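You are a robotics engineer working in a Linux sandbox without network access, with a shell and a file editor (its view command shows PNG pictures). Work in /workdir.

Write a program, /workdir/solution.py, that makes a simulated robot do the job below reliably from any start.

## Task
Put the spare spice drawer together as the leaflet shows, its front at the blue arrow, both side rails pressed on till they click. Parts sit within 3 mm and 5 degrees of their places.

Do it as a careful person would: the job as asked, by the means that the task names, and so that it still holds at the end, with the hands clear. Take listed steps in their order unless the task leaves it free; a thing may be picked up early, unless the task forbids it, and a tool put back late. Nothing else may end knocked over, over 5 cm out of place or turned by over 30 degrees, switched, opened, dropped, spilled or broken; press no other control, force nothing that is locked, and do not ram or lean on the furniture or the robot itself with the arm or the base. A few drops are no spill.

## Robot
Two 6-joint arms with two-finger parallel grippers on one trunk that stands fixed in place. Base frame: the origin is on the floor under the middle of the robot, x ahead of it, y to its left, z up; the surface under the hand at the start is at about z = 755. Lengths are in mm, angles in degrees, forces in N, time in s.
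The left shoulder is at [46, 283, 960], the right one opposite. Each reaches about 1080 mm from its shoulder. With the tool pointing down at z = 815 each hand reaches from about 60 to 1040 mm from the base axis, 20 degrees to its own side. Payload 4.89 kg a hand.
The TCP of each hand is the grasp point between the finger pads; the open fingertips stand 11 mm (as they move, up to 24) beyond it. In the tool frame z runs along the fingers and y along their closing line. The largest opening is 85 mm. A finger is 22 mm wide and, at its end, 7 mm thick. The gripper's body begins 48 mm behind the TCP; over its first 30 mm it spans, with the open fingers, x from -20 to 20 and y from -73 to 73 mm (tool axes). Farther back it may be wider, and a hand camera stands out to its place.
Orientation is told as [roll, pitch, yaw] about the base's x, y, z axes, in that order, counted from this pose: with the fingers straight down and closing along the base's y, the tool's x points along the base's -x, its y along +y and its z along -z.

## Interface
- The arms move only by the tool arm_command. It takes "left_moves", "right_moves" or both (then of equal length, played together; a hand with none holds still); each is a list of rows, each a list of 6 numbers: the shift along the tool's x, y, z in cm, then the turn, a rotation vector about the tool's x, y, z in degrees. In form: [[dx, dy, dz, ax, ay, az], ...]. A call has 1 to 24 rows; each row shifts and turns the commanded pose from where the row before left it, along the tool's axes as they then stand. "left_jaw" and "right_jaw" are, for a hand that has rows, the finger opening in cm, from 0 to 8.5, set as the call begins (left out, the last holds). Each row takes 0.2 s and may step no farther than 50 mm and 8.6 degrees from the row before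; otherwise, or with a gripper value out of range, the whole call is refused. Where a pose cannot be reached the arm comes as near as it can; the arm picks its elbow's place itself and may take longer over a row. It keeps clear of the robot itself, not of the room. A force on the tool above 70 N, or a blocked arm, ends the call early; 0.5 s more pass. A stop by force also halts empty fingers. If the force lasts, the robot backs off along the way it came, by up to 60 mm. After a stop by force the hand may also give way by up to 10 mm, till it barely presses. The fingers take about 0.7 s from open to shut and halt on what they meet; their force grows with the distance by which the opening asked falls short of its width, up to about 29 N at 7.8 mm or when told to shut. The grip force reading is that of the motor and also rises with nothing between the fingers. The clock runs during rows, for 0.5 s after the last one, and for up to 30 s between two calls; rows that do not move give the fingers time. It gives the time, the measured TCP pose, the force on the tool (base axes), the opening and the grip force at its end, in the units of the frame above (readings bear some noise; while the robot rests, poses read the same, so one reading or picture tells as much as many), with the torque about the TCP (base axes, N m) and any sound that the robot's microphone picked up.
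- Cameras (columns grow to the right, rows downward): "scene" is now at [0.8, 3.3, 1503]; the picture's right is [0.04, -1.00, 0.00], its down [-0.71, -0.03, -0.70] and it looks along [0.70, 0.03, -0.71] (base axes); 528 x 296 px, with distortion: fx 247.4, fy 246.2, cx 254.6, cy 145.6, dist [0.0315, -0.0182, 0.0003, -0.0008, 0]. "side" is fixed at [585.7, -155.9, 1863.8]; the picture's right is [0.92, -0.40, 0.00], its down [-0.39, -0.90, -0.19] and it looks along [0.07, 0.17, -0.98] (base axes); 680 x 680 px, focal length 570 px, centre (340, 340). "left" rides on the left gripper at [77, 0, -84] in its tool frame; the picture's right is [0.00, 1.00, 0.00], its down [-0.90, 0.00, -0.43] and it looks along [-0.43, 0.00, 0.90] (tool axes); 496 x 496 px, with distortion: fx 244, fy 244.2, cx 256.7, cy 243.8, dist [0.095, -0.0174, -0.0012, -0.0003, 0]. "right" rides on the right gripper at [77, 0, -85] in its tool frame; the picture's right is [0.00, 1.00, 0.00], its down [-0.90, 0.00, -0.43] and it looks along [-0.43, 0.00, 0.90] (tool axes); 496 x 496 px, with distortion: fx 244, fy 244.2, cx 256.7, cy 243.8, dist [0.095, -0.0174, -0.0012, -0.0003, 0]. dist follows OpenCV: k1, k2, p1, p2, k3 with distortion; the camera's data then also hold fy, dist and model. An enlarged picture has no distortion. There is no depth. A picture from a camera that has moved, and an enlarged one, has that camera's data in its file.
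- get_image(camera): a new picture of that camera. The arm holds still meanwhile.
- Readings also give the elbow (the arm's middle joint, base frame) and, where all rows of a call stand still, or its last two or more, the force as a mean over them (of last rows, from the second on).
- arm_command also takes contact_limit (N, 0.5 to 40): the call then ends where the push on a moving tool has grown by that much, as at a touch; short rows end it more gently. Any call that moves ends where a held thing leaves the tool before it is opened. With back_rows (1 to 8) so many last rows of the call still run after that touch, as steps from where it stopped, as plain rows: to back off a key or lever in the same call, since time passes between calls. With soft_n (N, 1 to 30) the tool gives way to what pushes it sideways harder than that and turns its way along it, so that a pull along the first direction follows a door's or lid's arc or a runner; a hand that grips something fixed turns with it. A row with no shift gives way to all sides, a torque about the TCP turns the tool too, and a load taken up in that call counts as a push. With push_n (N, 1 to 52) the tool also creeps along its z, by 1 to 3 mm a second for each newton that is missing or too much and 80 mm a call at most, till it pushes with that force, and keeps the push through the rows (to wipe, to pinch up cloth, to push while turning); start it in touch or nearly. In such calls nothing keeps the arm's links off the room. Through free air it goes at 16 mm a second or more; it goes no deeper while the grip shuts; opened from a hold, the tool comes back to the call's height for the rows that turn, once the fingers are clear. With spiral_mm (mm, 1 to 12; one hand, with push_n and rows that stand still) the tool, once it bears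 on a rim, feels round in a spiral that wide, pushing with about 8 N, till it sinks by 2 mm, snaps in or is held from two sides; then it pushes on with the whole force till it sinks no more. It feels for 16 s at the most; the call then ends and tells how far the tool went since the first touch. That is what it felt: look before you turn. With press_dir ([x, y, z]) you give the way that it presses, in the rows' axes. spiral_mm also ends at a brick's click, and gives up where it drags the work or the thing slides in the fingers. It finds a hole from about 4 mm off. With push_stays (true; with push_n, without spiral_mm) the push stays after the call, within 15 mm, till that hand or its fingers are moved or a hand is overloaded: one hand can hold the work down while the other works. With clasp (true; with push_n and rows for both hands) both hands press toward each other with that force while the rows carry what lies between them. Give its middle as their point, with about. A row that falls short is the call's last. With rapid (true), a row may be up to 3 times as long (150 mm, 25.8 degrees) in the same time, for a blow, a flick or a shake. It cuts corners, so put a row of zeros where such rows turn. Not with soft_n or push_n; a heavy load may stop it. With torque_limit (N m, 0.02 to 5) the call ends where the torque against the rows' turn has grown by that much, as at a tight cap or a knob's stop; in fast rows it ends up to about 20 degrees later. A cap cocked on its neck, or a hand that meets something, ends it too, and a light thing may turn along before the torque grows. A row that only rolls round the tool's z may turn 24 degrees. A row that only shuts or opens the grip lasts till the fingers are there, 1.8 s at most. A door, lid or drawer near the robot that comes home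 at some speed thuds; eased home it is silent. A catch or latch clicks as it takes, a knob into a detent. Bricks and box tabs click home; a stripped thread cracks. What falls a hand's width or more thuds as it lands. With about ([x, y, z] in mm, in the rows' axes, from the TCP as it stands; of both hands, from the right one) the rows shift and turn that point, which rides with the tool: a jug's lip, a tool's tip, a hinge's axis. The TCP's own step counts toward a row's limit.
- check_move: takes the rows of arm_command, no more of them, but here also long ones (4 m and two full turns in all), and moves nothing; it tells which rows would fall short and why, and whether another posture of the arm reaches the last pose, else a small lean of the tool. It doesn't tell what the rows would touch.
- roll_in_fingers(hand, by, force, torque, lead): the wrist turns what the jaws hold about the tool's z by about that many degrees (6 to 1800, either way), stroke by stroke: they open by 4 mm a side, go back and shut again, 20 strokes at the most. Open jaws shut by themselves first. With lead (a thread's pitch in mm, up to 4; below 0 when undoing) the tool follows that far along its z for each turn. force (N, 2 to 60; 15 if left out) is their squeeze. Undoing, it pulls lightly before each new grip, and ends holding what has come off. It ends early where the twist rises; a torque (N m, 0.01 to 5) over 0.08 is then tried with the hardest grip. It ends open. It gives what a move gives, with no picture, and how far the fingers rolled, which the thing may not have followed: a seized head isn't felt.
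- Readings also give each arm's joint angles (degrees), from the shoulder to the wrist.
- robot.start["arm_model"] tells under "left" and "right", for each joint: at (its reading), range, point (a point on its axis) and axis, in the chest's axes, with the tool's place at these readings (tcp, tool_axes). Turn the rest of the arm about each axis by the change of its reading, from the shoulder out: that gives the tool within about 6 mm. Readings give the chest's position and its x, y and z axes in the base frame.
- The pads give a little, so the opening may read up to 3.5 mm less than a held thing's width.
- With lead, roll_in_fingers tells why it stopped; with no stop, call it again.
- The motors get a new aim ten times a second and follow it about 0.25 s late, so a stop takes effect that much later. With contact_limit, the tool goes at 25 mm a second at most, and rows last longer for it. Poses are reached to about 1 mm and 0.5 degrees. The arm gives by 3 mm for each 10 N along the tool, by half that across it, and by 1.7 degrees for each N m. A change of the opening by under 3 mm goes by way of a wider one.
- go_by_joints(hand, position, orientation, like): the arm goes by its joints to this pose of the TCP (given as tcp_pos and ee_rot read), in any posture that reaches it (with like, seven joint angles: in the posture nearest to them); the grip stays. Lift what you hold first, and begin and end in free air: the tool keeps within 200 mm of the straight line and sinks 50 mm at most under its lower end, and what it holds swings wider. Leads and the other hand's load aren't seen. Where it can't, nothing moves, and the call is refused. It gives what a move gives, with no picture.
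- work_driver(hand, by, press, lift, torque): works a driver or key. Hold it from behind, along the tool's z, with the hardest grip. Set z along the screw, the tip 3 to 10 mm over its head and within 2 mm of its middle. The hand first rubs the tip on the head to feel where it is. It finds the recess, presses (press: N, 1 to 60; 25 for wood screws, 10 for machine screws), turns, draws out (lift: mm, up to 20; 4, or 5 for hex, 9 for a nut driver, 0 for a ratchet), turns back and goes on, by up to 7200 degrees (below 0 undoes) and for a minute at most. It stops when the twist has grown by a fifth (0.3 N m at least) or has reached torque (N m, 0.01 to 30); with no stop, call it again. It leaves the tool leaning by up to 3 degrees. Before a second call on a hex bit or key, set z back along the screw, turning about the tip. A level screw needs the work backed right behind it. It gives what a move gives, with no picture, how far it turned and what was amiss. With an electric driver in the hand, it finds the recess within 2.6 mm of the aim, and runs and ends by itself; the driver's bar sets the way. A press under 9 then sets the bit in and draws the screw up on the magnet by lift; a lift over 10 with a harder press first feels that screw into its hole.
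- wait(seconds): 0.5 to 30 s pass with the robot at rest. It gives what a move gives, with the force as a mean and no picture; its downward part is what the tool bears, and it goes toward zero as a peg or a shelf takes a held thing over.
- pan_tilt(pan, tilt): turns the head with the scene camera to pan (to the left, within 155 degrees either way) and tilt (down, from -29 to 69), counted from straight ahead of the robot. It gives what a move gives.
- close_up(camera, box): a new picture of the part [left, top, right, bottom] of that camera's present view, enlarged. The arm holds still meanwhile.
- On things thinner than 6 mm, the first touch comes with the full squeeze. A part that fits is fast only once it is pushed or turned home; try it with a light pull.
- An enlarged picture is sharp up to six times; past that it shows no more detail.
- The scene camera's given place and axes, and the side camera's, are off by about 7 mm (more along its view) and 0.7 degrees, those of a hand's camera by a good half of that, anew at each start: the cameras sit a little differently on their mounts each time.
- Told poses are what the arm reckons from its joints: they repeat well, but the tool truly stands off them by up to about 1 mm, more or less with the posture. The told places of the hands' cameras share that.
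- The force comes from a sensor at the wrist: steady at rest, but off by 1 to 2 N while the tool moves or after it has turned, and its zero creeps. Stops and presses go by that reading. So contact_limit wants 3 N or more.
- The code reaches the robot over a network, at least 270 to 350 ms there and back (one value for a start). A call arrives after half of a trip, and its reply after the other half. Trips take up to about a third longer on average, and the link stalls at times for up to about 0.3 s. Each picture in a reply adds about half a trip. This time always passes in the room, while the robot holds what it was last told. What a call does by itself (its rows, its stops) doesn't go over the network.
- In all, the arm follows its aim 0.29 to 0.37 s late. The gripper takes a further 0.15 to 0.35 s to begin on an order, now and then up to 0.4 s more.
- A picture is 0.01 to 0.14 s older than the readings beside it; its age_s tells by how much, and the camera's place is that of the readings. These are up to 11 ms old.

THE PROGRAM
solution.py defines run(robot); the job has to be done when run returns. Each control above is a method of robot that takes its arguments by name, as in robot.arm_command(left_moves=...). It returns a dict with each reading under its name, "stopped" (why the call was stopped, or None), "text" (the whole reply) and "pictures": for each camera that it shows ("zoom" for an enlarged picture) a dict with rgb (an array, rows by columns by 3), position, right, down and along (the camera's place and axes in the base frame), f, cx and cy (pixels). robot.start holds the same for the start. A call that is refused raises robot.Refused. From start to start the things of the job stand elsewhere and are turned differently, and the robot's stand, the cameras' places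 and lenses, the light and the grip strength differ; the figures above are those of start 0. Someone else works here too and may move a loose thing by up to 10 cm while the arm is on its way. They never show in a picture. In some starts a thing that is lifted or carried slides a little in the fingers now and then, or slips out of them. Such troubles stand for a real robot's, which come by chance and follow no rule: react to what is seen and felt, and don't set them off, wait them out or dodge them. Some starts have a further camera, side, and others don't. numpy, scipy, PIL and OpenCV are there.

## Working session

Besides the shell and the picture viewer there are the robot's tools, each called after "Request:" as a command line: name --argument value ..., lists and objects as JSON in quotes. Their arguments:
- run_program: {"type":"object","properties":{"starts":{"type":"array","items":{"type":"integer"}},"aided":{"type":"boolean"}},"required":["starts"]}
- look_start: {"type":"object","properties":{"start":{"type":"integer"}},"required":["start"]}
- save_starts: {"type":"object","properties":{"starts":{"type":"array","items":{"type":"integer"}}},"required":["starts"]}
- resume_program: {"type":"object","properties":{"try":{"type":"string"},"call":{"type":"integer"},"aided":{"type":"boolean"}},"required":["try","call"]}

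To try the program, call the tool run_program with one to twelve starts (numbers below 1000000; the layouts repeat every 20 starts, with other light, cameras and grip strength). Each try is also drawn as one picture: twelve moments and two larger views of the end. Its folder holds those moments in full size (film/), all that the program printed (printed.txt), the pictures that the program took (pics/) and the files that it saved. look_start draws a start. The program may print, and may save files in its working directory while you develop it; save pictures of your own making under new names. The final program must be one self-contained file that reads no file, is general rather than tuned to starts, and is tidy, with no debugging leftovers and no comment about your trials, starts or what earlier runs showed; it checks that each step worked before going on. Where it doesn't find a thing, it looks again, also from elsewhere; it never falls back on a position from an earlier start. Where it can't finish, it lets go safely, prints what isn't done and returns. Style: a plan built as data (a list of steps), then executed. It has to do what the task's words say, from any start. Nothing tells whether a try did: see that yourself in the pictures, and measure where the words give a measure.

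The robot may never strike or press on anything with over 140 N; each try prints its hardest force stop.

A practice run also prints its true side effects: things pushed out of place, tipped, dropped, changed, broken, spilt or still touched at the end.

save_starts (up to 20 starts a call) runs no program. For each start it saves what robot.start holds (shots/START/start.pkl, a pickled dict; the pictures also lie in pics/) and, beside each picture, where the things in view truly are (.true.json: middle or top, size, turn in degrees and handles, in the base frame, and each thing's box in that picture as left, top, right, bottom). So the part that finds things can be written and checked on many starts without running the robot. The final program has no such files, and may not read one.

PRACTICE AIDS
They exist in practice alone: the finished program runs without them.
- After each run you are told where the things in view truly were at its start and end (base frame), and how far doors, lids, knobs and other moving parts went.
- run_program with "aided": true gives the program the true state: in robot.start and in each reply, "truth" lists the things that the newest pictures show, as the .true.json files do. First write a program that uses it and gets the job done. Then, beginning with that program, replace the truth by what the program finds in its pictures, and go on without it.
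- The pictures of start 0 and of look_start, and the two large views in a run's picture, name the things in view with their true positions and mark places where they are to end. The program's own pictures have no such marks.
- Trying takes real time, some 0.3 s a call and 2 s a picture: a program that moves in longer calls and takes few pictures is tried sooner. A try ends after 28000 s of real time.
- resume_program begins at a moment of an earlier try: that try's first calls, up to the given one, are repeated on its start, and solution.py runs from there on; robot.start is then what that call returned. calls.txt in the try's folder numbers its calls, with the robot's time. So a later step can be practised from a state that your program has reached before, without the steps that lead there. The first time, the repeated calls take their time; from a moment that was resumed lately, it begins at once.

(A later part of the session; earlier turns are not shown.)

```bash
cd /workdir && cat src/f_place.py src/g_see.py
```

```text
# ---------------------------------------------------------------------------------- moving about

CARRY_HEIGHT = 108      # parts are carried so far above the table, clear of the drawer's front


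def spheres_of(bodies):
    return (np.vstack([apply(b.world, b.shape.spheres[0]) for b in bodies]),
            np.concatenate([b.shape.spheres[1] for b in bodies]))


def apart(movers, others):
    """The least gap between two sets of bodies."""
    centres, radii = spheres_of(movers)
    return min(body.gaps(centres, radii).min() for body in others)


class Workplace:
    """The robot, what it knows of the things on the table, and how it keeps clear of them."""

    def __init__(self, robot):
        self.robot, self.sounds = robot, []
        self.arms = [Arm(robot, name, self.sounds) for name in ("left", "right")]
        self.table = Body("table", Shape([Box((300, 1400), even(900), (-50, 0), "white")]), pose(z=755))
        shapes = {"base": base_shape(), "panel rack": panel_rack_shape(),
                  "fittings rack": fittings_rack_shape(), "leaflet": leaflet_shape()}
        shapes.update({item.name: item.kind.shape for item in ITEMS})
        self.things = {name: Body(name, shape) for name, shape in shapes.items()}
        self.base, self.leaflet = self.things["base"], self.things["leaflet"]
        self.racks = [self.things["panel rack"], self.things["fittings rack"]]

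    @property
    def level(self):
        """The height of the table's top."""
        return self.table.local[2, 3]

    @property
    def scene(self):
        """The things whose poses are known."""
        return [thing for thing in self.things.values() if all(f.local is not None for f in thing.chain())]

    @property
    def holder(self):
        return next((arm for arm in self.arms if arm.held), None)

    def other(self, arm):
        return self.arms[arm is self.arms[0]]

    def clearance(self, movers, but=None):
        """The least gap between the movers and the table or the things on it."""
        return apart(movers, [thing for thing in self.scene if thing is not but] + [self.table])

    def loaded(self, arm, T, opening=None):
        """The arm's bodies at T with the part that it holds."""
        load = [Body("load", arm.held.shape, T @ arm.held.local)] if arm.held else []
        return arm.bodies(T, opening) + load

    def carried(self, shape, T):
        """The pose T of a part, raised to the height at which it is carried."""
        return shifted(T, Z * max(0, self.level + CARRY_HEIGHT - apply(T, shape.corners)[:, 2].min()))

    def way(self, arm, goal, opening):
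        """Poses from the arm's aim to goal that keep clear of everything, or None."""
        start, step, other = arm.aim, 30 if arm.held else 45, self.other(arm).bodies()

        def room(T):
            movers = self.loaded(arm, T, opening)
            return np.array([self.clearance(movers, arm.held), 0.6 * apart(movers, other)])

        def lifted(T, z):
            return shifted(T, Z * max(0, z - T[2, 3]))

        def passable(T):
            wanted = np.min([least + gap(end, T)[0] / 6 for end, least in ends], 0).clip(max=20)
            return arm.posture(T).spare > least_spare and (room(T) >= wanted).all()

        ends = [(T, room(T).clip(max=20) - 2) for T in (start, goal)]
        least_spare = min(0, arm.posture(start).spare) - 6
        if ends[1][1].min() < -2:
            return None
        heights = max(start[2, 3], goal[2, 3]) + np.array([0, 25, 50, 80, 140])
        routes = [[goal]] + [[lifted(start, z), lifted(goal, z), goal] for z in heights]
        routes += [[lifted(start, z), arm.rest, lifted(goal, z), goal] for z in self.level + np.array([120, 250])]
        backs = [T @ pose(z=-80) for T in (start, goal)]
        routes += [[*backs, goal], [backs[0], arm.rest, backs[1], goal]]
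        for route in routes:
            poses = [start]
            for T in route:
                if max(gap(poses[-1], T)) > 0.01:
                    poses += arm.swing(poses[-1], T, step)
            if all(passable(T) for a, b in zip(poses, poses[1:]) for T in straight(a, b, 16)):
                return poses[1:]
        return None

    def travel(self, arm, goal, jaw=None):
        """Takes the hand to goal through free air; the other arm makes way if need be."""
        other, opening = self.other(arm), arm.width if jaw is None else jaw
        poses = self.way(arm, goal, opening)
        if poses is None and gap(other.aim, other.rest)[0] > 5:
            aside = self.way(other, other.rest, other.width)
            if aside:
                other.move(aside)
                poses = self.way(arm, goal, opening)
        if poses is None:
            raise Trouble("the %s arm finds no clear way" % arm.name)
        arm.move(poses, jaw=jaw)

    def viewpoint(self, arm, target, heading, dip, distance, avoid=()):
        """A clear pose from which the hand's camera looks at target, about as wished; else its rest."""
        obstacles = list(avoid) or self.other(arm).bodies(self.other(arm).rest)
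        changes = sorted(itertools.product((0, -20, 20, -40, 40, -70, 70), (0, 15, -12, 30, -30), (0, 60, 130, 220)),
                         key=lambda c: abs(c[0]) + 1.5 * abs(c[1]) + c[2] / 3)
        for turn, steeper, farther in changes:
            sight = pose(pitch=dip + steeper, yaw=heading + turn)
            T = sight @ pose(pitch=-78) @ TOOL_DOWN
            T[:3, 3] = target - sight[:3, 0] * (distance + farther) - T[:3, :3] @ arm.camera.offset[:3, 3]
            if arm.posture(T).spare > 5:
                movers = arm.bodies(T, 85)
                if T[2, 3] > self.level + 150 and self.clearance(movers) > 30 and apart(movers, obstacles) > 55:
                    return T
        return arm.rest

    def back_off(self):
        """Draws both hands up out of the work."""
        for arm in sorted(self.arms, key=lambda arm: arm is self.holder):
            if arm.held:
                arm.go(self.carried(arm.held.shape, arm.aim @ arm.held.local) @ inv(arm.held.local), 8)
            elif arm.aim[2, 3] < self.level + 140 or self.clearance(arm.bodies()) < 15:
                arm.go(arm.aim @ pose(z=-50))
                arm.go(shifted(arm.aim, Z * max(0, self.level + 160 - arm.aim[2, 3])))

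    def park(self):
        self.back_off()
        for arm in sorted(self.arms, key=lambda arm: arm is self.holder):
            if max(gap(arm.aim, arm.rest)) > 5:
                self.travel(arm, arm.rest, None if arm.held else 85)


# ---------------------------------------------------------------------------------- finding things

ON_TABLE = np.array([1, 1, 0, 0, 0, 1.0])
ANY_WAY = np.ones(6)
SEARCH_RADIUS = 130
TABLE_AREA = np.array(list(itertools.product((400, 1050), (-560, 620), (755, 875))))
TABLE_TILES = np.array(list(itertools.product((570, 830), (-390, -130, 130, 390), [775])))


def good(found):
    return found.share > 0.45 and found.weakest > 0.2


def sure(found):
    return found.share > 0.65 and found.weakest > 0.5


class Lookout(Workplace):
    """Finds the things and keeps track of them."""

    def __init__(self, robot):
        super().__init__(robot)
        head = told_pose(robot.start["pictures"]["scene"])
        self.head = Camera(robot, "scene", Frame(head, anchor=head), (6, 6, 10, 0.7, 0.7, 0.7))
        self.cameras = [arm.camera for arm in self.arms] + [self.head]
        self.angles = itertools.cycle([(35, 65), (70, 50), (0, 85), (10, 45)])

    def shoot(self, points, margin, cameras=None):
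        views = []
        for camera in cameras or self.cameras:
            blinds = [b for arm in self.arms for b in arm.bodies()[:2 if camera is arm.camera else 3]]
            views.append(camera.shoot(points, blinds, margin))
        if not any(views):
            raise Trouble("no camera has the place in view")
        return [view for view in views if view]

    def look_at(self, spot, radius):
        """Pictures of a spot from the head and the free hands, from other angles each time."""
        heading, dip = next(self.angles)
        views = self.shoot(spot[None], radius, [self.head])
        avoid = self.holder.bodies() if self.holder else ()
        for arm in sorted(self.arms, key=lambda arm: -arm.side * spot[1]):
            if not arm.held:
                self.travel(arm, self.viewpoint(arm, spot, -heading * arm.side, dip, 330, avoid), 85)
                views += self.shoot(spot[None], radius, [arm.camera]) if gap(arm.aim, arm.rest)[0] > 5 else []
                avoid = arm.bodies()
        return views

    def balance(self, view):
        """Takes the camera's white from the table."""
        points = grid_poses(np.arange(550, 900, 12), np.arange(-450, 500, 12), [0], self.table.local)[:, :3, 3]
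        tones = view.tones_at(points[view.sees(points, self.scene)])
        if len(tones) > 20:
            view.camera.white = np.median(tones[tones[:, 2] >= np.percentile(tones[:, 2], 30)], 0)

    # ---- matching

    def freedom(self, body):
        return ON_TABLE if body is self.base or body in self.racks else ANY_WAY

    def try_pose(self, body, views, T):
        """Fits the body to the views from the pose T; tells how well it matches."""
        body.put(T, body.parent)
        group = with_riders(body, self.scene)
        fit(views, group, self.scene, {body: 3 * self.freedom(body) + 0.002}, (1.2, 0.6))
        centres, radii = spheres_of([body])
        inside = np.min([t.gaps(centres, 0 * radii) for t in self.scene + [self.table] if t not in group], 0) < -1
        return match(views, body, self.scene) if inside.mean() < 0.25 else Match(0, 0)

    def settle(self, body, views, guesses, slack, breadth=12):
        """Puts the body at the best pose that the guesses lead to, if that matches well; tells if it does."""
        before = body.world
        results = [(self.try_pose(body, views, guesses[0]), body.world)]
        if not sure(results[0][0]):
            poses = search(body, views, self.scene, guesses, slack, self.freedom(body), breadth)
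            results += [(self.try_pose(body, views, T), body.world) for T in poses[:breadth // 6]]
        found, T = max(results, key=lambda result: result[0].share + result[0].weakest / 3)
        body.put(T, body.parent)
        note("settle", body, views, self.scene, good(found), *[r[0] for r in results])
        if not good(found):
            body.put(before, body.parent)
        return good(found)

    def confirm(self, body, views, spread=3):
        """Tells whether the body is about where it is thought to be, and corrects its pose."""
        guesses = poses_around(body.world, spread * self.freedom(body) * [1, 1, 0.6, 0.4, 0.7, 0.4], 250 * spread)
        return self.settle(body, views, guesses, max(2, spread / 2))

    def see_in_hand(self, arm, views):
        """Tells whether the held part is seen in the fingers, and corrects its pose there."""
        part, pads = arm.held, arm.tool.world @ pose(z=12)
        guesses = poses_around(pads, (9, 1, 12, 1.5, 10, 1.5), 5000) @ inv(pads) @ part.world
        return self.settle(part, views, guesses, 4, 24)

    def refine(self, views, spreads):
        """Fits bodies together with the poses of the cameras that see them."""
        stands = {view.stand: STAND_SPREAD for view in views}
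        fit(views, list(spreads), self.scene, {**spreads, **stands}, (0.8, 0.35))

    # ---- searching

    def resting_poses(self, part, spot):
        """Poses in which the part could lie about the spot, on the table or on other things."""
        cell, half = 4, SEARCH_RADIUS + 140
        steps = np.arange(-half, half + 1, cell)
        ground = grid_poses(spot[0] + steps, spot[1] + steps, [0], self.table.local)[:, :3, 3]
        eye = spot + 1e5 * Z
        drop = np.min([thing.cast(eye, ground - eye, -1) for thing in self.scene if thing is not part], 0).clip(max=1)
        relief = (eye[2] + drop * (self.level - eye[2])).reshape(len(steps), -1)
        places = np.array(list(itertools.product(np.linspace(-SEARCH_RADIUS, SEARCH_RADIUS, 19), repeat=2)))
        centres, radii = (field[spread_over(len(field), 80)] for field in part.shape.spheres)
        stances = [pose(pitch=pitch) for pitch in range(0, 360, 45)]
        if np.ptp(part.shape.bounds[:, 1]) < 60:
            stances.append(pose(roll=90))
        poses = []
        for stance, yaw in itertools.product(stances, range(0, 360, 10)):
            tipped = np.array([pose(roll=tip, yaw=yaw) for tip in (0, -7, 7, -15, 15, -24, 24, -36, 36)])
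            tipped = tipped @ stance @ pose(*-part.shape.bounds.mean(0))
            points = np.array([apply(T, centres) for T in tipped])[:, None]
            cells = np.rint((points[..., :2] + places[:, None] + half) / cell).astype(int)
            heights = (relief[cells[..., 1], cells[..., 0]] + radii - points[..., 2]).max(2)
            lowest = tipped[heights.argmin(0)]
            lowest[:, :3, 3] += np.c_[places + spot[:2], heights.min(0)]
            poses.append(lowest[heights.min(0) < self.level + 120])
        return np.concatenate(poses)

    def discover(self, body, views, spot):
        """Searches the views for a thing that has moved, about the spot; tells whether it is there."""
        if self.freedom(body) is ON_TABLE:
            steps = np.linspace(-SEARCH_RADIUS, SEARCH_RADIUS, 19)
            rest = shifted(body.world, body.world[:3, 3] * [-1, -1, 0])
            return self.settle(body, views, grid_poses(spot[0] + steps, spot[1] + steps, range(-63, 64, 7), rest), 9, 40)
        guesses, near = self.resting_poses(body, spot), body.middle if body in self.scene else body.last_seen
        body.put(guesses[0])
        if self.settle(body, views, guesses, 8, 160):
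            views = views + self.shoot(body.corners, 25)
            if self.confirm(body, views):
                self.refine(views, {body: 2 * ANY_WAY})
                return True
        body.lose(near)
        return False

    def find(self, body):
        """Looks for a thing where it was last seen, twice, and then all over the table."""
        near = body.middle if body in self.scene else body.last_seen
        near = np.r_[near[:2], self.level + 25]
        for spot in [near, near] + sorted(TABLE_TILES, key=lambda tile: norm(tile - near)):
            views = self.look_at(spot, SEARCH_RADIUS + 70)
            if (body in self.scene and self.confirm(body, views)) or self.discover(body, views, spot):
                return
        raise Trouble("the %s is nowhere to be seen" % body.name)

    # ---- the first look

    def survey(self):
        """Finds the base, the racks and the leaflet roughly, with the head's camera."""
        for arm in self.arms:
            high = shifted(arm.aim, Z * max(0, arm.rest[2, 3] - arm.aim[2, 3]))
            arm.move(straight(arm.aim, high, 45) + arm.swing(high, arm.rest, 45), jaw=85)
        for thing in self.things.values():
            thing.lose(TABLE_AREA.mean(0))
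        for item in ITEMS:
            if item.rack:
                self.things[item.name].local, self.things[item.name].parent = item.slot, self.things[item.rack]
        views = self.shoot(TABLE_AREA, 15, [self.head])
        self.balance(views[0])
        flat, leaning, xs = self.table.local, pose(z=self.level + 5, pitch=30), np.arange(460, 930, 20)
        for body, guesses in ((self.racks[0], grid_poses(xs, range(60, 560, 20), range(-50, 51, 10), flat)),
                              (self.racks[1], grid_poses(xs, range(-540, -60, 20), range(-50, 51, 10), flat)),
                              (self.base, grid_poses(xs, range(-200, 260, 20), range(-90, 90, 10), flat)),
                              (self.leaflet, grid_poses(xs + 180, range(-100, 460, 20), range(-18, 19, 6), leaning))):
            body.put(guesses[0])
            body.put(search(body, views, self.scene, guesses, 12, ON_TABLE, 40)[0])
            note("table", body, views, self.scene)

    def calibration_view(self, camera):
        """A picture of the base, with the camera's pose shifted so that the base's rough pose fits it."""
        base, rough = self.base, self.base.local
        view = self.shoot(base.corners, 35, [camera])[0]
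        self.balance(view)
        guesses = poses_around(rough, (12, 12, 3, 0, 0, 2), 1500)
        base.local = search(base, [view], self.scene, guesses, 5, np.array([1, 1, 1, 0.1, 0.1, 1]))[0]
        fit([view], [base], self.scene, {base: (20, 20, 20, 1, 1, 3)}, (2, 1.5, 1, 0.5))
        note("calib", base, [view], self.scene, match([view], base, self.scene))
        seen = good(match([view], base, self.scene))
        view.stand = Frame(rough @ inv(base.local) @ view.stand.local, anchor=view.stand.anchor)
        base.local = rough
        return [view] if seen else []

    def find_base(self):
        """Finds the base and its front, and from several looks at it how the cameras truly sit."""
        self.survey()
        base, views = self.base, self.calibration_view(self.head)
        for arm, (heading, dip) in itertools.product(self.arms, ((15, 50), (-20, 88), (-75, 48))):
            self.travel(arm, self.viewpoint(arm, base.middle, heading * arm.side, dip, 330))
            views += self.calibration_view(arm.camera)
        if len(views) < 6 or views[0].camera is not self.head:
            raise Trouble("the base is not seen clearly")
        spreads = {base: (30, 30, 2, 0.003, 0.003, 5)}
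        spreads.update({view.stand: STAND_SPREAD for view in views})
        spreads.update({view.camera.mount: view.camera.spread for view in views})
        fit(views, [base], self.scene, spreads)
        ends = [base.local, base.local @ pose(yaw=180)]
        blue = [sum(view.is_colour("blue", view.tones_at(apply(T, [BLUE_ARROW]))).sum() for view in views) for T in ends]
        base.local = ends[np.argmax(blue)]
        note("calibrated", base, views, self.scene, blue, match(views, base, self.scene),
             max(gap(view.stand.anchor, view.stand.local)[0] for view in views), *[to_twist(c.mount.local) for c in self.cameras])
        if not good(match(views, base, self.scene)) or max(gap(v.stand.anchor, v.stand.local)[0] for v in views) > 3.5:
            raise Trouble("the looks at the base do not agree")
        if np.ptp(blue) < 2:
            raise Trouble("the blue arrow is not seen")
        self.table.local = pose(z=base.local[2, 3])
        for rack in self.racks:
            rack.local[2, 3] = self.level

    def inspect_rack(self, name):
        """Finds a rack and the parts on it exactly."""
        rack = self.things[name]
        arm = self.arms[self.racks.index(rack)]
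        self.travel(arm, self.viewpoint(arm, rack.middle, 0, 72, 380))
        views = self.shoot(rack.corners, 70, [arm.camera])
        self.travel(arm, arm.rest)
        views += self.shoot(rack.corners, 70, [arm.camera, self.head])
        if not self.confirm(rack, views, 10):
            self.find(rack)
            raise Trouble("the %s was not at its place" % name)
        parts = [self.things[item.name] for item in ITEMS if item.rack == name]
        for part in [part for part in parts if part not in self.scene or not self.confirm(part, views)]:
            if not self.discover(part, views, rack.middle):
                self.find(part)

    def find_clip(self):
        """Finds the clip among the red spots in the head's picture, or else by looking around."""
        clip = self.things["label clip"]
        view = self.shoot(TABLE_AREA, 15, [self.head])[0]
        _, _, stats, middles = cv2.connectedComponentsWithStats(view.is_colour("red", view.tones).astype(np.uint8))
        rays = view.rays(middles)
        depths = (self.level + 15 - view.eye[2]) / rays[:, 2]
        spots, areas = view.eye + rays * depths[:, None], stats[:, cv2.CC_STAT_AREA] * (depths / view.f) ** 2
        likely = (((spots > TABLE_AREA.min(0)) & (spots < TABLE_AREA.max(0))).all(1)
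                  & (areas > 100) & (areas < 2500) & view.sees(spots, [self.leaflet]))
        if likely.any():
            spot, steps = spots[np.argmax(areas * likely)], np.arange(-12, 13, 4)
            guesses = grid_poses(spot[0] + steps, spot[1] + steps, range(0, 180, 12), self.table.local)
            clip.put(guesses[0])
            if self.settle(clip, self.shoot(spot[None], 60), guesses, 4, 24):
                return
            clip.lose(spot)
        self.find(clip)
```

```bash
cd /workdir && cat old/src_v1/e_job.py
```

```text
# ---------------------------------------------------------------------------------- the plan

# A grip: the point of the part between the pads, the part's width there, how far the fingertips
# reach beyond that point, and the directions in which the fingers point and close.
Grip = namedtuple("Grip", "point width bite approach closing", defaults=(-Z, X))
# A kind of part: its model, its grips, and whether it is the same when turned end for end.
Kind = namedtuple("Kind", "shape grips reversible")
# A step: which part, its rack and place there, what it goes on and where, how far it slides down,
# and the force that presses it home.
Step = namedtuple("Step", "name kind rack slot host seat travel press")

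BACK = Kind(back_shape(), [Grip((-2.5, 0, 40), 13, 14)] + [Grip((0, 26 * s, 44), 8, 14) for s in SIDES], False)
FRONT = Kind(front_shape(), [Grip((-19, 0, 67), 16, 13)], False)
LENGTHWISE = Kind(lengthwise_shape(), [Grip((0, y, 33), 5, 13) for y in (0, -21, 21)], True)
CROSS = Kind(cross_shape(), [Grip((0, y, 33), 5, 13) for y in (-22, 22, -40, 40)], True)
RAIL = Kind(rail_shape(), [Grip((0, y, 0), 12, 11) for y in (0, -25, 25)], True)
HANDLE = Kind(handle_shape(), [Grip((0, y, 0), 12, 14) for y in (0, -25, 25)], False)
CLIP = Kind(clip_shape(), [Grip((0, 0, 13), 23, 9)], False)

PLAN = [
    Step("back panel", BACK, "panel rack", pose(110, 0, 6), "base", pose(90, 0, 8), 50, 0),
    Step("drawer front", FRONT, "fittings rack", pose(115, 0, 13), "base", pose(-90, 0, 8), 57, 0),
    Step("lengthwise divider", LENGTHWISE, "panel rack", pose(55, 0, 6), "base", pose(0, 0, 8, yaw=90), 58, 0),
    Step("rear cross divider", CROSS, "panel rack", pose(-110, 0, 6), "base", pose(43, 0, 8), 50, 0),
    Step("middle cross divider", CROSS, "panel rack", pose(-55, 0, 6), "base", pose(0, 0, 8), 50, 0),
    Step("front cross divider", CROSS, "panel rack", pose(0, 0, 6), "base", pose(-43, 0, 8), 50, 0),
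    Step("left side rail", RAIL, "fittings rack", pose(-65, 0, 37), "base", pose(0, 104, 78, yaw=90), 9, 40),
    Step("right side rail", RAIL, "fittings rack", pose(-115, 0, 37), "base", pose(0, -104, 78, yaw=90), 9, 40),
    Step("bar handle", HANDLE, "fittings rack", pose(-7.8, 0, 37, pitch=-4.3), "drawer front", pose(-57, 0, 66), 27, 0),
    Step("label clip", CLIP, None, None, "drawer front", pose(-19, 0, 62), 22, 0),
]
BLUE_ARROW = np.array([-64.0, -48.0, 8.0])      # on the base's floor, next to the front

# ---------------------------------------------------------------------------------- the workplace

ON_TABLE = np.array([1, 1, 0, 0, 0, 1.0])
ANY_WAY = np.ones(6)


def spheres_of(bodies):
    return (np.vstack([apply(b.world, b.shape.spheres[0]) for b in bodies]),
            np.concatenate([b.shape.spheres[1] for b in bodies]))


class Workplace:
    """The robot and what it knows of the things on the table."""

    def __init__(self, robot):
        self.robot = robot
        self.arms = [Arm(robot, "left"), Arm(robot, "right")]
        head = told_pose(robot.start["pictures"]["scene"])
        self.head = Camera(robot, "scene", Frame(head, anchor=head), (6, 6, 10, 0.7, 0.7, 0.7))
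        self.table = 755.0
        shapes = {"base": base_shape(), "panel rack": panel_rack_shape(),
                  "fittings rack": fittings_rack_shape(), "leaflet": leaflet_shape()}
        shapes.update({step.name: step.kind.shape for step in PLAN})
        self.things = {name: Body(name, shape) for name, shape in shapes.items()}
        self.base = self.things["base"]

    @property
    def scene(self):
        """The things whose poses are known."""
        return [t for t in self.things.values() if all(f.local is not None for f in t.chain())]

    def other(self, arm):
        return self.arms[arm is self.arms[0]]

    # ---- keeping clear

    def clearance(self, movers, but=()):
        """The least gap between the movers and the table or the things on it."""
        centres, radii = spheres_of(movers)
        gaps = [thing.clearance(centres, radii) for thing in self.scene if thing not in but]
        return min(gaps + [(centres[:, 2] - radii).min() - self.table])

    def apart(self, movers, others):
        centres, radii = spheres_of(movers)
        return min(body.clearance(centres, radii) for body in others)

    def loaded(self, arm, T, opening=None):
        """The arm's bodies at T with the part that it holds."""
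        load = [Body("load", arm.held.shape, T @ arm.held.local)] if arm.held else []
        return arm.bodies(T, opening) + load

    def way(self, arm, goal, opening, obstacles):
        """Poses from the arm's aim to goal that keep clear of everything, or None."""
        start, step = arm.aim, 30 if arm.held else 45

        def room(T):
            movers = self.loaded(arm, T, opening)
            return min(self.clearance(movers, [arm.held]), self.apart(movers, obstacles) - 15 if obstacles else 99)

        def lifted(T, z):
            return shifted(T, Z * max(0, z - T[2, 3]))

        ends = [(T, min(room(T), 20) - 1) for T in (start, goal)]
        if ends[1][1] < -1:
            return None
        level = max(start[2, 3], goal[2, 3])
        routes = [[goal]] + [[lifted(start, z), lifted(goal, z), goal] for z in level + np.array([0, 25, 50, 80, 140])]
        routes += [[lifted(start, z), arm.rest, lifted(goal, z), goal] for z in self.table + np.array([120, 250])]
        for route in routes:
            poses = [start]
            for T in route:
                if max(gap(poses[-1], T)) > 0.01:
                    poses += arm.swing(poses[-1], T, step)
            checks = (T for a, b in zip(poses, poses[1:]) for T in straight(a, b, 16))
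            if all(arm.posture(T).spare > -6
                   and room(T) >= min(min(20, least + gap(end, T)[0] / 5) for end, least in ends) for T in checks):
                return poses[1:]
        return None

    def travel(self, arm, goal, jaw=None):
        """Takes the hand to goal through free air; the other arm makes way if need be."""
        other = self.other(arm)
        opening = max(arm.width, jaw or 0)
        poses = self.way(arm, goal, opening, other.bodies())
        if poses is None and gap(other.aim, other.rest)[0] > 5:
            aside = self.way(other, other.rest, other.width, arm.bodies())
            if aside:
                other.move(aside)
                poses = self.way(arm, goal, opening, other.bodies())
        if poses is None:
            raise Trouble("the %s arm finds no clear way" % arm.name)
        arm.move(poses, jaw=jaw, pause=2)

    def viewpoint(self, arm, target, heading, dip, distance, avoid=()):
        """A clear pose from which the hand's camera looks at target, about as wished."""
        obstacles = list(avoid) or self.other(arm).bodies(self.other(arm).rest)
        changes = sorted(itertools.product((0, -20, 20, -40, 40, -70, 70), (0, 15, -12, 30, -30), (0, 60, 130, 220)),
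                         key=lambda c: abs(c[0]) + 1.5 * abs(c[1]) + c[2] / 3)
        for turn, steeper, farther in changes:
            sight = pose(pitch=dip + steeper, yaw=heading + turn)
            T = sight @ pose(pitch=-78) @ TOOL_DOWN
            T[:3, 3] = target - sight[:3, 0] * (distance + farther) - T[:3, :3] @ arm.camera.offset[:3, 3]
            if arm.posture(T).spare > 5:
                movers = self.loaded(arm, T, 85)
                if self.clearance(movers, [arm.held]) > 30 and self.apart(movers, obstacles) > 55:
                    return T
        raise Trouble("the %s hand finds no place to look from" % arm.name)

    # ---- seeing

    def shoot(self, cameras, points, margin=15):
        views = []
        for camera in cameras:
            blinds = [b for arm in self.arms for b in arm.bodies()[:2 if camera is arm.camera else 3]]
            views.append(camera.shoot(points, blinds, margin))
        return [view for view in views if view]

    def balance(self, view):
        """Takes the camera's white from the table."""
        points = grid_poses(np.arange(550, 900, 12), np.arange(-450, 500, 12), [0], pose(z=self.table))[:, :3, 3]
        tones = view.tones_at(points[view.sees(points, self.scene)])
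        if len(tones) > 20:
            view.camera.white = np.median(tones[tones[:, 2] >= np.percentile(tones[:, 2], 30)], 0)

    def find_on_table(self, body, views, guesses, slack):
        body.local = guesses[0]
        poses, scores = search(body, views, self.scene, guesses, slack, ON_TABLE, 40)
        body.local = poses[0]
        note("table", body, views, self.scene, scores[:3])
        return scores[0]

    def survey(self):
        """Finds the base, the racks and the leaflet roughly, with the head's camera."""
        for arm in self.arms:
            high = shifted(arm.aim, Z * max(0, arm.rest[2, 3] - arm.aim[2, 3]))
            arm.move(straight(arm.aim, high, 45) + arm.swing(high, arm.rest, 45), jaw=85)
        area = np.array(list(itertools.product((420, 1050), (-560, 620), (self.table, self.table + 120))))
        views = self.shoot([self.head], area)
        self.balance(views[0])
        for step in PLAN:
            if step.rack:
                self.things[step.name].local, self.things[step.name].parent = step.slot, self.things[step.rack]
        flat, xs = pose(z=self.table), np.arange(460, 930, 20)
        for name, ys in (("panel rack", np.arange(60, 560, 20)), ("fittings rack", np.arange(-540, -60, 20))):
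            self.find_on_table(self.things[name], views, grid_poses(xs, ys, np.arange(-50, 51, 10), flat), 12)
        self.find_on_table(self.base, views, grid_poses(xs, np.arange(-200, 260, 20), np.arange(-90, 90, 10), flat), 12)
        leaning = pose(z=self.table + 5, pitch=30)
        guesses = grid_poses(xs + 180, np.arange(-100, 460, 20), np.arange(-18, 19, 6), leaning)
        self.find_on_table(self.things["leaflet"], views, guesses, 12)

    def calibrate(self):
        """Works out how the cameras truly sit from several looks at the base, and which end is its front."""
        base, views = self.base, []
        rough = base.local

        def look(camera):
            view = self.shoot([camera], base.corners, 35)[0]
            self.balance(view)
            guesses = poses_around(rough, (12, 12, 3, 0, 0, 2), 1500)
            base.local = search(base, [view], self.scene, guesses, 5, np.array([1, 1, 1, 0.1, 0.1, 1]))[0][0]
            fit([view], [base], self.scene, {base: (20, 20, 20, 1, 1, 3)}, (2, 1.5, 1, 0.5))
            note("calib", base, [view], self.scene, match([view], base, self.scene))
            view.stand = Frame(rough @ inv(base.local) @ view.stand.local, anchor=view.stand.anchor)
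            base.local = rough
            views.append(view)

        look(self.head)
        for arm in self.arms:
            for heading, dip in ((15, 50), (-20, 88), (-75, 48)):
                self.travel(arm, self.viewpoint(arm, base.middle, heading * arm.side, dip, 330))
                look(arm.camera)
        spreads = {base: (30, 30, 2, 0.03, 0.03, 5)}
        spreads.update({view.stand: STAND_SPREAD for view in views})
        spreads.update({view.camera.mount: view.camera.spread for view in views})
        fit(views, [base], self.scene, spreads)
        self.table = base.local[2, 3]
        blue = [sum(view.is_colour("blue", view.tones_at(apply(T, [BLUE_ARROW]))).sum() for view in views)
                for T in (base.local, base.local @ pose(yaw=180))]
        if blue[1] > blue[0]:
            base.local = base.local @ pose(yaw=180)
        note("calibrated", base, views, self.scene, blue, match(views, base, self.scene),
             *[to_twist(c.mount.local) for c in self.cameras])

    @property
    def cameras(self):
        return [arm.camera for arm in self.arms] + [self.head]

    def settle(self, body, views, spread, freedom=ANY_WAY, count=600):
        """Looks for the body around its last pose and fits it to the views; tells how well it matches."""
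        slack = np.clip(max(spread[:3]) / 2, 2, 9)
        poses, _ = search(body, views, self.scene, poses_around(body.world, spread, count), slack, freedom)
        results = []
        for T in [body.world] + list(poses[:2]):
            body.put(T, body.parent)
            fit(views, [body], self.scene, {body: 3 * freedom + 0.02}, (1.2, 0.6))
            results.append((match(views, body, self.scene), body.local))
        found, body.local = max(results, key=lambda r: r[0].share + r[0].weakest / 3)
        note("settle", body, views, self.scene, *[r[0] for r in results])
        return found

    def refine(self, views, spreads):
        """Fits bodies together with the poses of the cameras that see them."""
        stands = {view.stand: STAND_SPREAD for view in views}
        fit(views, list(spreads), self.scene, {**spreads, **stands}, (0.8, 0.35))

    def inspect_rack(self, arm, rack):
        self.travel(arm, self.viewpoint(arm, rack.middle, 0, 72, 380))
        views = self.shoot([arm.camera], rack.corners, 70)
        self.settle(rack, views, (10, 10, 0, 0, 0, 3), ON_TABLE)
        self.travel(arm, arm.rest)
        views += self.shoot([arm.camera, self.head], rack.corners, 70)
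        for step in PLAN:
            if step.rack == rack.name:
                part = self.things[step.name]
                if not good(self.settle(part, views, (2, 4, 1, 0.5, 2, 1))):
                    self.settle(part, views, (18, 18, 6, 2, 6, 12), count=8000)

    def find_clip(self):
        clip = self.things["label clip"]
        area = np.array(list(itertools.product((420, 1050), (-560, 620), (self.table, self.table + 120))))
        view = self.shoot([self.head], area)[0]
        count, labels, stats, middles = cv2.connectedComponentsWithStats(view.is_colour("red", view.tones).astype(np.uint8))
        spots = []
        for stat, middle in zip(stats[1:], middles[1:]):
            ray = view.rays(middle)[0]
            depth = (self.table + 15 - view.eye[2]) / ray[2]
            size = stat[4] * (depth / view.f) ** 2
            if 200 < size < 2500:
                spots.append((view.eye + ray * depth, size))
        note("spots", None, [], [], *[np.r_[s[0], s[1]] for s in spots])
        for spot, size in sorted(spots, key=lambda s: norm(s[0] - self.base.middle)):
            views = self.shoot(self.cameras, spot[None], 60)
            steps = np.arange(-12, 13, 4)
            self.find_on_table(clip, views, grid_poses(spot[0] + steps, spot[1] + steps, np.arange(0, 360, 12), pose(z=self.table)), 4)
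            self.settle(clip, views, (2, 2, 0, 0, 0, 4), ON_TABLE)
            return


def good(found):
    return found.share > 0.45 and found.weakest > 0.15


# ---------------------------------------------------------------------------------- the work

# A hold: the arm, the tool's pose in the part's frame, the part's width and the opening before it.
Hold = namedtuple("Hold", "arm tool width opening")
HOVER = 7       # a part is lined up so far above its first touch


def tool_poses(grip, leans):
    """The tool's poses in the part's frame for a grip, with the lean about the closing line of each."""
    for flip, lean in itertools.product(SIDES, leans):
        T = axes_pose(grip.point, grip.approach, flip * np.cross(grip.closing, grip.approach)) @ pose(pitch=lean)
        bite = (grip.bite - 8 * abs(np.sin(np.radians(lean)))) / np.cos(np.radians(lean))
        yield T @ pose(z=bite - fingertip(grip.width)), lean


class Assembly(Workplace):
    def seats(self, step):
        seat = self.things[step.host].world @ step.seat
        return [seat, seat @ pose(yaw=180)] if step.kind.reversible else [seat]

    def seat(self, step):
        """The part's seat, the way round that is nearer to its pose."""
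        return min(self.seats(step), key=lambda seat: gap(seat, self.things[step.name].world)[1])

    def reachable(self, arm, T, part, openings, rise):
        """The reach to spare if the hand can work at T and rise from there, else None."""
        spare = min(arm.posture(pose).spare for pose in (T, shifted(T, Z * rise)))
        if spare > 0 and all(self.clearance(arm.bodies(T, opening), [part]) > 1.5 for opening in openings):
            return spare
        return None

    def choose_hold(self, step):
        part, options = self.things[step.name], []
        for arm, (rank, grip), seat in itertools.product(self.arms, enumerate(step.kind.grips), self.seats(step)):
            for tool, lean in tool_poses(grip, (0, -12, 12, -24, 24, -34, 34)):
                ends = [arm.posture(shifted(T @ tool, Z * 70)) for T in (part.world, seat)]
                cost = (abs(lean) + abs(grip.point[1]) / 2 + sum(abs(e.roll) for e in ends) / 25
                        + 30 * (part.middle[1] * arm.side < -60) + sum(max(0, 40 - e.spare) for e in ends) / 4)
                options.append((cost, Hold(arm, tool, grip.width, grip.width + 16), seat))
        for cost, hold, seat in sorted(options, key=lambda o: o[0]):
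            if (self.reachable(hold.arm, part.world @ hold.tool, part, (hold.width, hold.opening), 70)
                    and self.reachable(hold.arm, seat @ hold.tool, part, (hold.width, hold.width + 8), step.travel + 30)):
                note("hold", None, [], [], hold.arm.name, cost, to_twist(hold.tool))
                return hold, seat
        raise Trouble("no grip serves")

    def take(self, step, hold, seat):
        part, arm = self.things[step.name], hold.arm
        other = self.other(arm)
        busy = [b for T in (part.world, seat) for rise in (0, 110) for b in arm.bodies(shifted(T @ hold.tool, Z * rise), 30)]
        watch = self.viewpoint(other, seat[:3, 3] + Z * 40, -70 * other.side, 42, 340, busy)
        self.travel(arm, shifted(part.world @ hold.tool, Z * 60), jaw=max(hold.opening, 30))
        self.travel(other, watch, jaw=85)
        views = self.shoot(self.cameras, part.corners, 20)
        if not good(self.settle(part, views, (2, 3, 1, 0.5, 2, 1))):
            raise Trouble("not where it was")
        self.refine(views, {part: (3,) * 6})
        grip = arm.told @ inv(arm.tool.world) @ part.world @ hold.tool
        above = shifted(grip, Z * 35)
        arm.move(straight(arm.aim, above), jaw=hold.opening)
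        arm.move(straight(above, grip), contact_limit=8)
        arm.set_jaw(0)
        if not -4.5 < arm.width - hold.width < 2:
            raise Trouble("width")
        part.local, part.parent, arm.held = inv(hold.tool), arm.tool, part
        arm.move(straight(arm.aim, shifted(arm.aim, Z * 30), 8), pause=0)

    def line_up(self, arm, step, seat):
        part, host = self.things[step.name], self.things[step.host]
        lift = pose(z=step.travel + HOVER)
        self.travel(arm, shifted(seat @ lift @ inv(part.local), Z * 12))
        for attempt in range(4):
            views = self.shoot(self.cameras, np.r_[part.corners, apply(seat, part.shape.corners)], 25)
            if attempt == 0:
                self.settle(self.base, views, (2, 2, 0, 0, 0, 1), ON_TABLE)
                self.settle(part, views, (1, 4, 4, 4, 1, 0.5), count=1500)
            spreads = {host: (0.5, 0.5, 0.2, 0.1, 0.5, 0.3), self.base: (2, 2, 0.1, 0.02, 0.02, 1), part: (2,) * 6}
            self.refine(views, spreads)
            seat = self.seat(step)
            off = apply(inv(seat @ lift) @ part.world, part.shape.corners) - part.shape.corners
            note("line", part, views, self.scene, match(views, part, self.scene), match(views, self.base, self.scene),
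                 to_twist(inv(seat @ lift) @ part.world), to_twist(self.base.local))
            if abs(off[:, :2]).max() < 1.0 and abs(off[:, 2]).max() < 2.5:
                return
            arm.move(straight(arm.aim, arm.aim @ inv(arm.tool.world) @ seat @ lift @ inv(part.local), 8), pause=2)

    def push_home(self, arm, step):
        part = self.things[step.name]
        depth = (part.world[2, 3] - self.seat(step)[2, 3])
        floor = arm.told[2, 3] - depth
        arm.follow(straight(arm.aim, shifted(arm.aim, -Z * (depth + 1)), 4), contact_limit=8)
        note("pushed", None, [], [], arm.told[2, 3] - floor)
        if step.press:
            arm.follow([shifted(arm.told, -Z * 3)], pause=2)
            arm.follow([arm.told], pause=2)
            note("pressed", None, [], [], arm.told[2, 3] - floor)
        views = self.shoot(self.cameras, part.corners, 25)
        self.settle(part, views, (1, 3, 4, 3, 1, 0.5), count=1500)
        self.refine(views, {self.base: (2, 2, 0.1, 0.02, 0.02, 1), part: (2,) * 6})
        off = to_twist(inv(self.seat(step)) @ part.world)
        note("bottom", None, [], [], off)
        if norm(off[:3]) > 4 or norm(off[3:]) > 6:
            raise Trouble("does not go down")

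    def let_go(self, arm, step):
        part = arm.held
        arm.held = None
        part.put(part.world, self.things[step.host])
        arm.set_jaw(arm.width + 10)
        arm.move(straight(arm.aim, shifted(arm.aim, Z * 55), 15), pause=2)
        views = self.shoot(self.cameras, part.corners, 25)
        self.refine(views, {self.base: (2, 2, 0.1, 0.02, 0.02, 1)})
        part.put(self.seat(step), part.parent)
        self.settle(part, views, (1, 1, 2, 1, 1, 0.5))
        note("seated", None, [], [], to_twist(inv(self.seat(step)) @ part.world))

    def carry_out(self, step):
        hold, seat = self.choose_hold(step)
        self.take(step, hold, seat)
        self.line_up(hold.arm, step, seat)
        self.push_home(hold.arm, step)
        self.let_go(hold.arm, step)


def run(robot):
    job = Assembly(robot)
    job.survey()
    job.calibrate()
    for arm, rack in zip(job.arms, ("panel rack", "fittings rack")):
        job.inspect_rack(arm, job.things[rack])
    job.find_clip()
    for step in PLAN:
        try:
            job.carry_out(step)
        except Trouble as trouble:
            note("TROUBLE", None, [], [], step.name, trouble)
            for arm in job.arms:
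                if arm.held:
                    arm.held.put(arm.held.world)
                    arm.held = None
                arm.set_jaw(40)
                arm.follow(straight(arm.aim, shifted(arm.aim, Z * max(0, 950 - arm.aim[2, 3]))))
            robot.get_image(camera="scene")
    for arm in job.arms:
        job.travel(arm, arm.rest)
```

```bash
cd /workdir && cat src/z_dev.py replay.py lg.sh ed.py; ls runs; ls runs/011_start10 | head -20; ls shots/0 shots/0/pics; cat shots/0/pics/000_scene.true.json | head -c 3000
```

```text
# ---- development harness (not part of the final program)
import pickle as _pk, time as _tm, traceback as _tb, os as _os, builtins as _bi
np.set_printoptions(precision=2, suppress=True, linewidth=220)
_LOG = {"n": 0, "f": None, "call": 0, "t0": _tm.time(), "dir": "."}
def _fmt(x):
    if isinstance(x, Match): return "M(%.2f %.2f)" % x[:2]
    if isinstance(x, (float, np.floating)): return "%.2f" % x
    if isinstance(x, np.ndarray): return "[" + " ".join("%.2f" % v for v in x.ravel()) + "]"
    return str(x)
def _log(*a):
    if _LOG["f"] is None: _LOG["f"] = open(_LOG["dir"] + "/log.txt", "w")
    _LOG["f"].write(" ".join(_fmt(x) for x in a) + "\n"); _LOG["f"].flush()
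def _rpy(T): return np.r_[T[:3, 3], Rotation.from_matrix(T[:3, :3]).as_euler("xyz", degrees=True)]
def _overlay(view, bodies, scene, name):
    im = (255 * (view.rgb / 255) ** 0.75).astype(np.uint8).copy()
    for t in traces_of([view], bodies, scene, 1.5):
        for p, tr in zip(t.pixels, t.misfit(0.5)[1]):
            cv2.circle(im, tuple(int(x) for x in np.round(p * 16)), 10, (0, 255, 0) if tr > .5 else (255, 0, 0), -1, cv2.LINE_AA, 4)
    if view.camera.name != "scene": im = im[::-1, ::-1].copy()
    cv2.putText(im, name + " " + view.camera.name, (3, 12), cv2.FONT_HERSHEY_PLAIN, 1, (255, 255, 0))
    return np.pad(im, ((0, 496 - im.shape[0]), (0, 0), (0, 0)))
def note(tag, body, views, scene, *a):
    _LOG["n"] += 1
    known = body is not None and all(f.local is not None for f in body.chain())
    _log("#%d" % _LOG["n"], "%ds" % (_tm.time() - _LOG["t0"]), tag, *([body.name, _rpy(body.local)] if known else []), *a)
    if views:
        im = np.hstack([_overlay(v, [body] if known else [], scene, "%d %s" % (_LOG["n"], tag)) for v in views[:5]])
        cv2.imwrite(_LOG["dir"] + "/n%03d.jpg" % _LOG["n"], im[..., ::-1])
def print(*a):
    _log("PRINT", *a); _bi.print(*a)
class _Spy:
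    def __init__(s, robot):
        s.r, s.start, s.Refused, s.known = robot, robot.start, robot.Refused, {}
        s.f = None if type(robot).__name__ == "Replay" else open("replies.pkl", "wb"); s.keep("start", {}, robot.start)
    def keep(s, n, kw, r):
        if s.f:
            r = dict(r); r["pictures"] = {c: {**p, "rgb": cv2.imencode(".png", p["rgb"])[1] if n == "start" else None} for c, p in r.get("pictures", {}).items()}
            _pk.dump((n, kw, r), s.f); s.f.flush()
    def __getattr__(s, n):
        def call(**kw):
            r = getattr(s.r, n)(**kw); _LOG["call"] += 1; s.keep(n, kw, r)
            if n == "arm_command":
                for h in ("left", "right"):
                    if h + "_moves" in kw:
                        extra = [l for l in r["text"].split("\n") if not l.startswith(("left", "right", "chest", "head", "time_s"))]
                        _log("  c%d t%.0f %s n%d" % (_LOG["call"], r["time_s"], h[0].upper(), len(kw[h + "_moves"])), {k.replace(h + "_", ""): np.round(v, 1).tolist() for k, v in kw.items() if "moves" not in k} or "",
                             r[h + "_tcp_pos"], r[h + "_ee_rot"], "F", r[h + "_force"], "w", r[h + "_width"], *extra, *(["STOP", r["stopped"]] if r["stopped"] and r["stopped"] not in " ".join(extra) else []))
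            for t in r.get("truth", []):
                key = np.r_[t["centre"], t["yaw"], t["tilt"]]
                old = s.known.setdefault(t["name"], [])
                if not any(norm(key - o) < 2.5 for o in old):
                    if len(old) >= {"cross divider": 3, "side rail": 2}.get(t["name"], 1): _log("      truth", t["name"], t["centre"], t["yaw"], t["tilt"])
                    old.append(key)
            return r
        return call
_run = run
def run(robot):
    try: _run(_Spy(robot))
    except Exception: _log(_tb.format_exc()); _bi.print(_tb.format_exc()[-70:])
    _log("END %ds" % (_tm.time() - _LOG["t0"]))
"""python3 replay.py RUN: feeds a run's recorded replies to the current sources; output in rp/"""
import os;os.environ['OPENBLAS_NUM_THREADS']='1'
import sys,glob,pickle,cv2,shutil,numpy as np
from PIL import Image
def records(run):
    d=glob.glob(f'/workdir/runs/{int(run):03d}_*')[0];f=open(d+'/replies.pkl','rb');out=[]
    pics=iter(sorted(glob.glob(d+'/pics/*_zoom.png'),key=lambda p:int(os.path.basename(p).split('_')[0])))
    while True:
        try: n,kw,r=pickle.load(f)
        except EOFError: return out
        for c,p in r['pictures'].items():
            if n=='start': p['rgb']=cv2.imdecode(p['rgb'],1)
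            elif c=='zoom': p['file']=next(pics,None)
        out.append((n,kw,r))
class Replay:
    replay=1
    class Refused(Exception): pass
    def __init__(s,run): s.rec=records(run);s.start=s.rec[0][2];s.i=0
    def __getattr__(s,name):
        def call(**kw):
            s.i+=1
            if s.i>=len(s.rec): raise SystemExit('end of record')
            n,k,r=s.rec[s.i]
            if n!=name or k.get('camera')!=kw.get('camera') or ('left_moves' in k)!=('left_moves' in kw): raise SystemExit(f'diverged at call {s.i}: {n} vs {name}')
            r=dict(r);r['pictures']={c:{**p,'rgb':np.array(Image.open(p['file']).convert('RGB'))} for c,p in r['pictures'].items()}
            return r
        return call
def load():
    g={'__name__':'sol'}
    for f in sorted(glob.glob('/workdir/src/*.py')): exec(compile(open(f).read(),f,'exec'),g)
    shutil.rmtree('/workdir/rp',ignore_errors=True);os.makedirs('/workdir/rp');g['_LOG']['dir']='/workdir/rp'
    return g
if __name__=='__main__': load()['run'](Replay(sys.argv[1]))
#!/bin/bash
# lg.sh RUN START PATTERN BEFORE AFTER
grep -m${6:-1} -B${4:-10} -A${5:-3} -E "$3" runs/$(printf %03d $1)_start$2/log.txt | sed 's/; the commanded.*//; s/the force on the tool changed by as much as was asked/CONTACT/' | cut -c1-${W:-200}
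def sub(f,a,b,n=1):
    p='/workdir/src/'+f; s=open(p).read()
    assert s.count(a)>=1,('missing',a[:60])
    assert n==0 or s.count(a)==n,('count',s.count(a),a[:60])
    open(p,'w').write(s.replace(a,b))
def between(f,a,b,new):
    p='/workdir/src/'+f; s=open(p).read()
    assert s.count(a)==1,('count',s.count(a),a)
    i=s.index(a); j=s.index(b,i+1) if b else len(s)
    open(p,'w').write(s[:i]+new+s[j:])
002_start0
003_start0
004_start0
005_start0
006_start0
007_start0
008_start0
009_start0
010_start1
010_start2
010_start3
010_start5
011_start10
011_start11
011_start12
011_start13
011_start14
011_start16
011_start2
011_start4
011_start6
011_start7
011_start8
011_start9
calls.txt
film
film.png
log.txt
n001.jpg
n002.jpg
n003.jpg
n004.jpg
n005.jpg
n006.jpg
n007.jpg
n008.jpg
n009.jpg
n010.jpg
n011.jpg
n012.jpg
n013.jpg
n014.jpg
n015.jpg
n016.jpg
shots/0:
pics
start.pkl

shots/0/pics:
000_left.json
000_left.png
000_left.true.json
000_right.json
000_right.png
000_right.true.json
000_scene.json
000_scene.png
000_scene.true.json
000_side.json
000_side.png
000_side.true.json
{"time_s": 0.0, "things": [{"name": "drawer base", "centre": [709.0, 33.0, 784.0], "size": [234.0, 200.0, 58.0], "yaw": -99.0, "tilt": 0, "foot_top_z": [755.0, 813.0], "box": [218, 120, 286, 172]}, {"name": "back panel", "centre": [805.0, 331.0, 790.0], "size": [195.0, 13.0, 58.0], "yaw": -93.0, "tilt": 0, "foot_top_z": [761.0, 819.0], "box": [162, 117, 209, 131]}, {"name": "drawer front", "centre": [789.0, -348.0, 806.0], "size": [244.0, 36.0, 91.0], "yaw": -99.0, "tilt": 0, "foot_top_z": [761.0, 852.0], "box": [318, 120, 383, 146]}, {"name": "lengthwise divider", "centre": [753.0, 334.0, 784.0], "size": [171.0, 5.0, 46.0], "yaw": -93.0, "tilt": 0, "foot_top_z": [761.0, 807.0], "box": [160, 128, 203, 140]},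 {"name": "cross divider", "centre": [698.0, 337.0, 784.0], "size": [195.0, 5.0, 46.0], "yaw": -93.0, "tilt": 0, "foot_top_z": [761.0, 807.0], "box": [153, 136, 202, 149]}, {"name": "cross divider", "centre": [643.0, 340.0, 784.0], "size": [195.0, 5.0, 46.0], "yaw": -93.0, "tilt": 0, "foot_top_z": [761.0, 807.0], "box": [147, 146, 199, 160]}, {"name": "cross divider", "centre": [588.0, 344.0, 784.0], "size": [195.0, 5.0, 46.0], "yaw": -93.0, "tilt": 0, "foot_top_z": [761.0, 807.0], "box": [141, 157, 195, 171]}, {"name": "bar handle", "centre": [699.0, -334.0, 793.0], "size": [170.0, 56.0, 18.0], "yaw": -99.0, "tilt": 4, "foot_top_z": [783.0, 804.0], "box": [324, 139, 371, 157]}, {"name": "label clip", "centre": [961.0, -261.0, 766.0], "size": [46.0, 23.0, 22.0], "yaw": -55.0, "tilt": 0, "foot_top_z": [755.0, 777.0]}, {"name": "side rail", "centre": [572.0, -314.0, 780.0], "size": [12.0, 170.0, 35.0], "yaw": -9.0, "tilt": 0, "foot_top_z": [763.0, 798.0], "box": [324, 168, 374, 182]}, {"name": "side rail", "centre": [621.0, -322.0, 780.0], "size": [12.0, 170.0, 35.0], "yaw": -9.0, "tilt": 0, "foot_top_z": [763.0, 798.0], "box": [324, 158, 373, 171]}, {"name": "fittings rack", "centre": [685.0, -332.0, 778.0], "size": [170.0, 270.0, 47.0], "yaw": -99.0, "tilt": 0, "foot_top_z": [755.0, 802.0], "box": [323, 138, 373, 188]}, {"name": "panel rack", "centre": [698.0, 337.0, 762.0], "size": [150.0, 270.0, 14.0], "yaw": -93.0, "tilt": 0, "foot_top_z": [755.0, 769.0], "box": [147, 128, 204, 176]}, {"name": "leaflet", "centre": [970.0, 224.0, 888.0], "size": [420.0, 193.0, 265.0], "yaw": -91.0, "tilt": 0, "foot_top_z": [755.0, 1020.0], "box": [164, 49, 263, 124]}]}
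```

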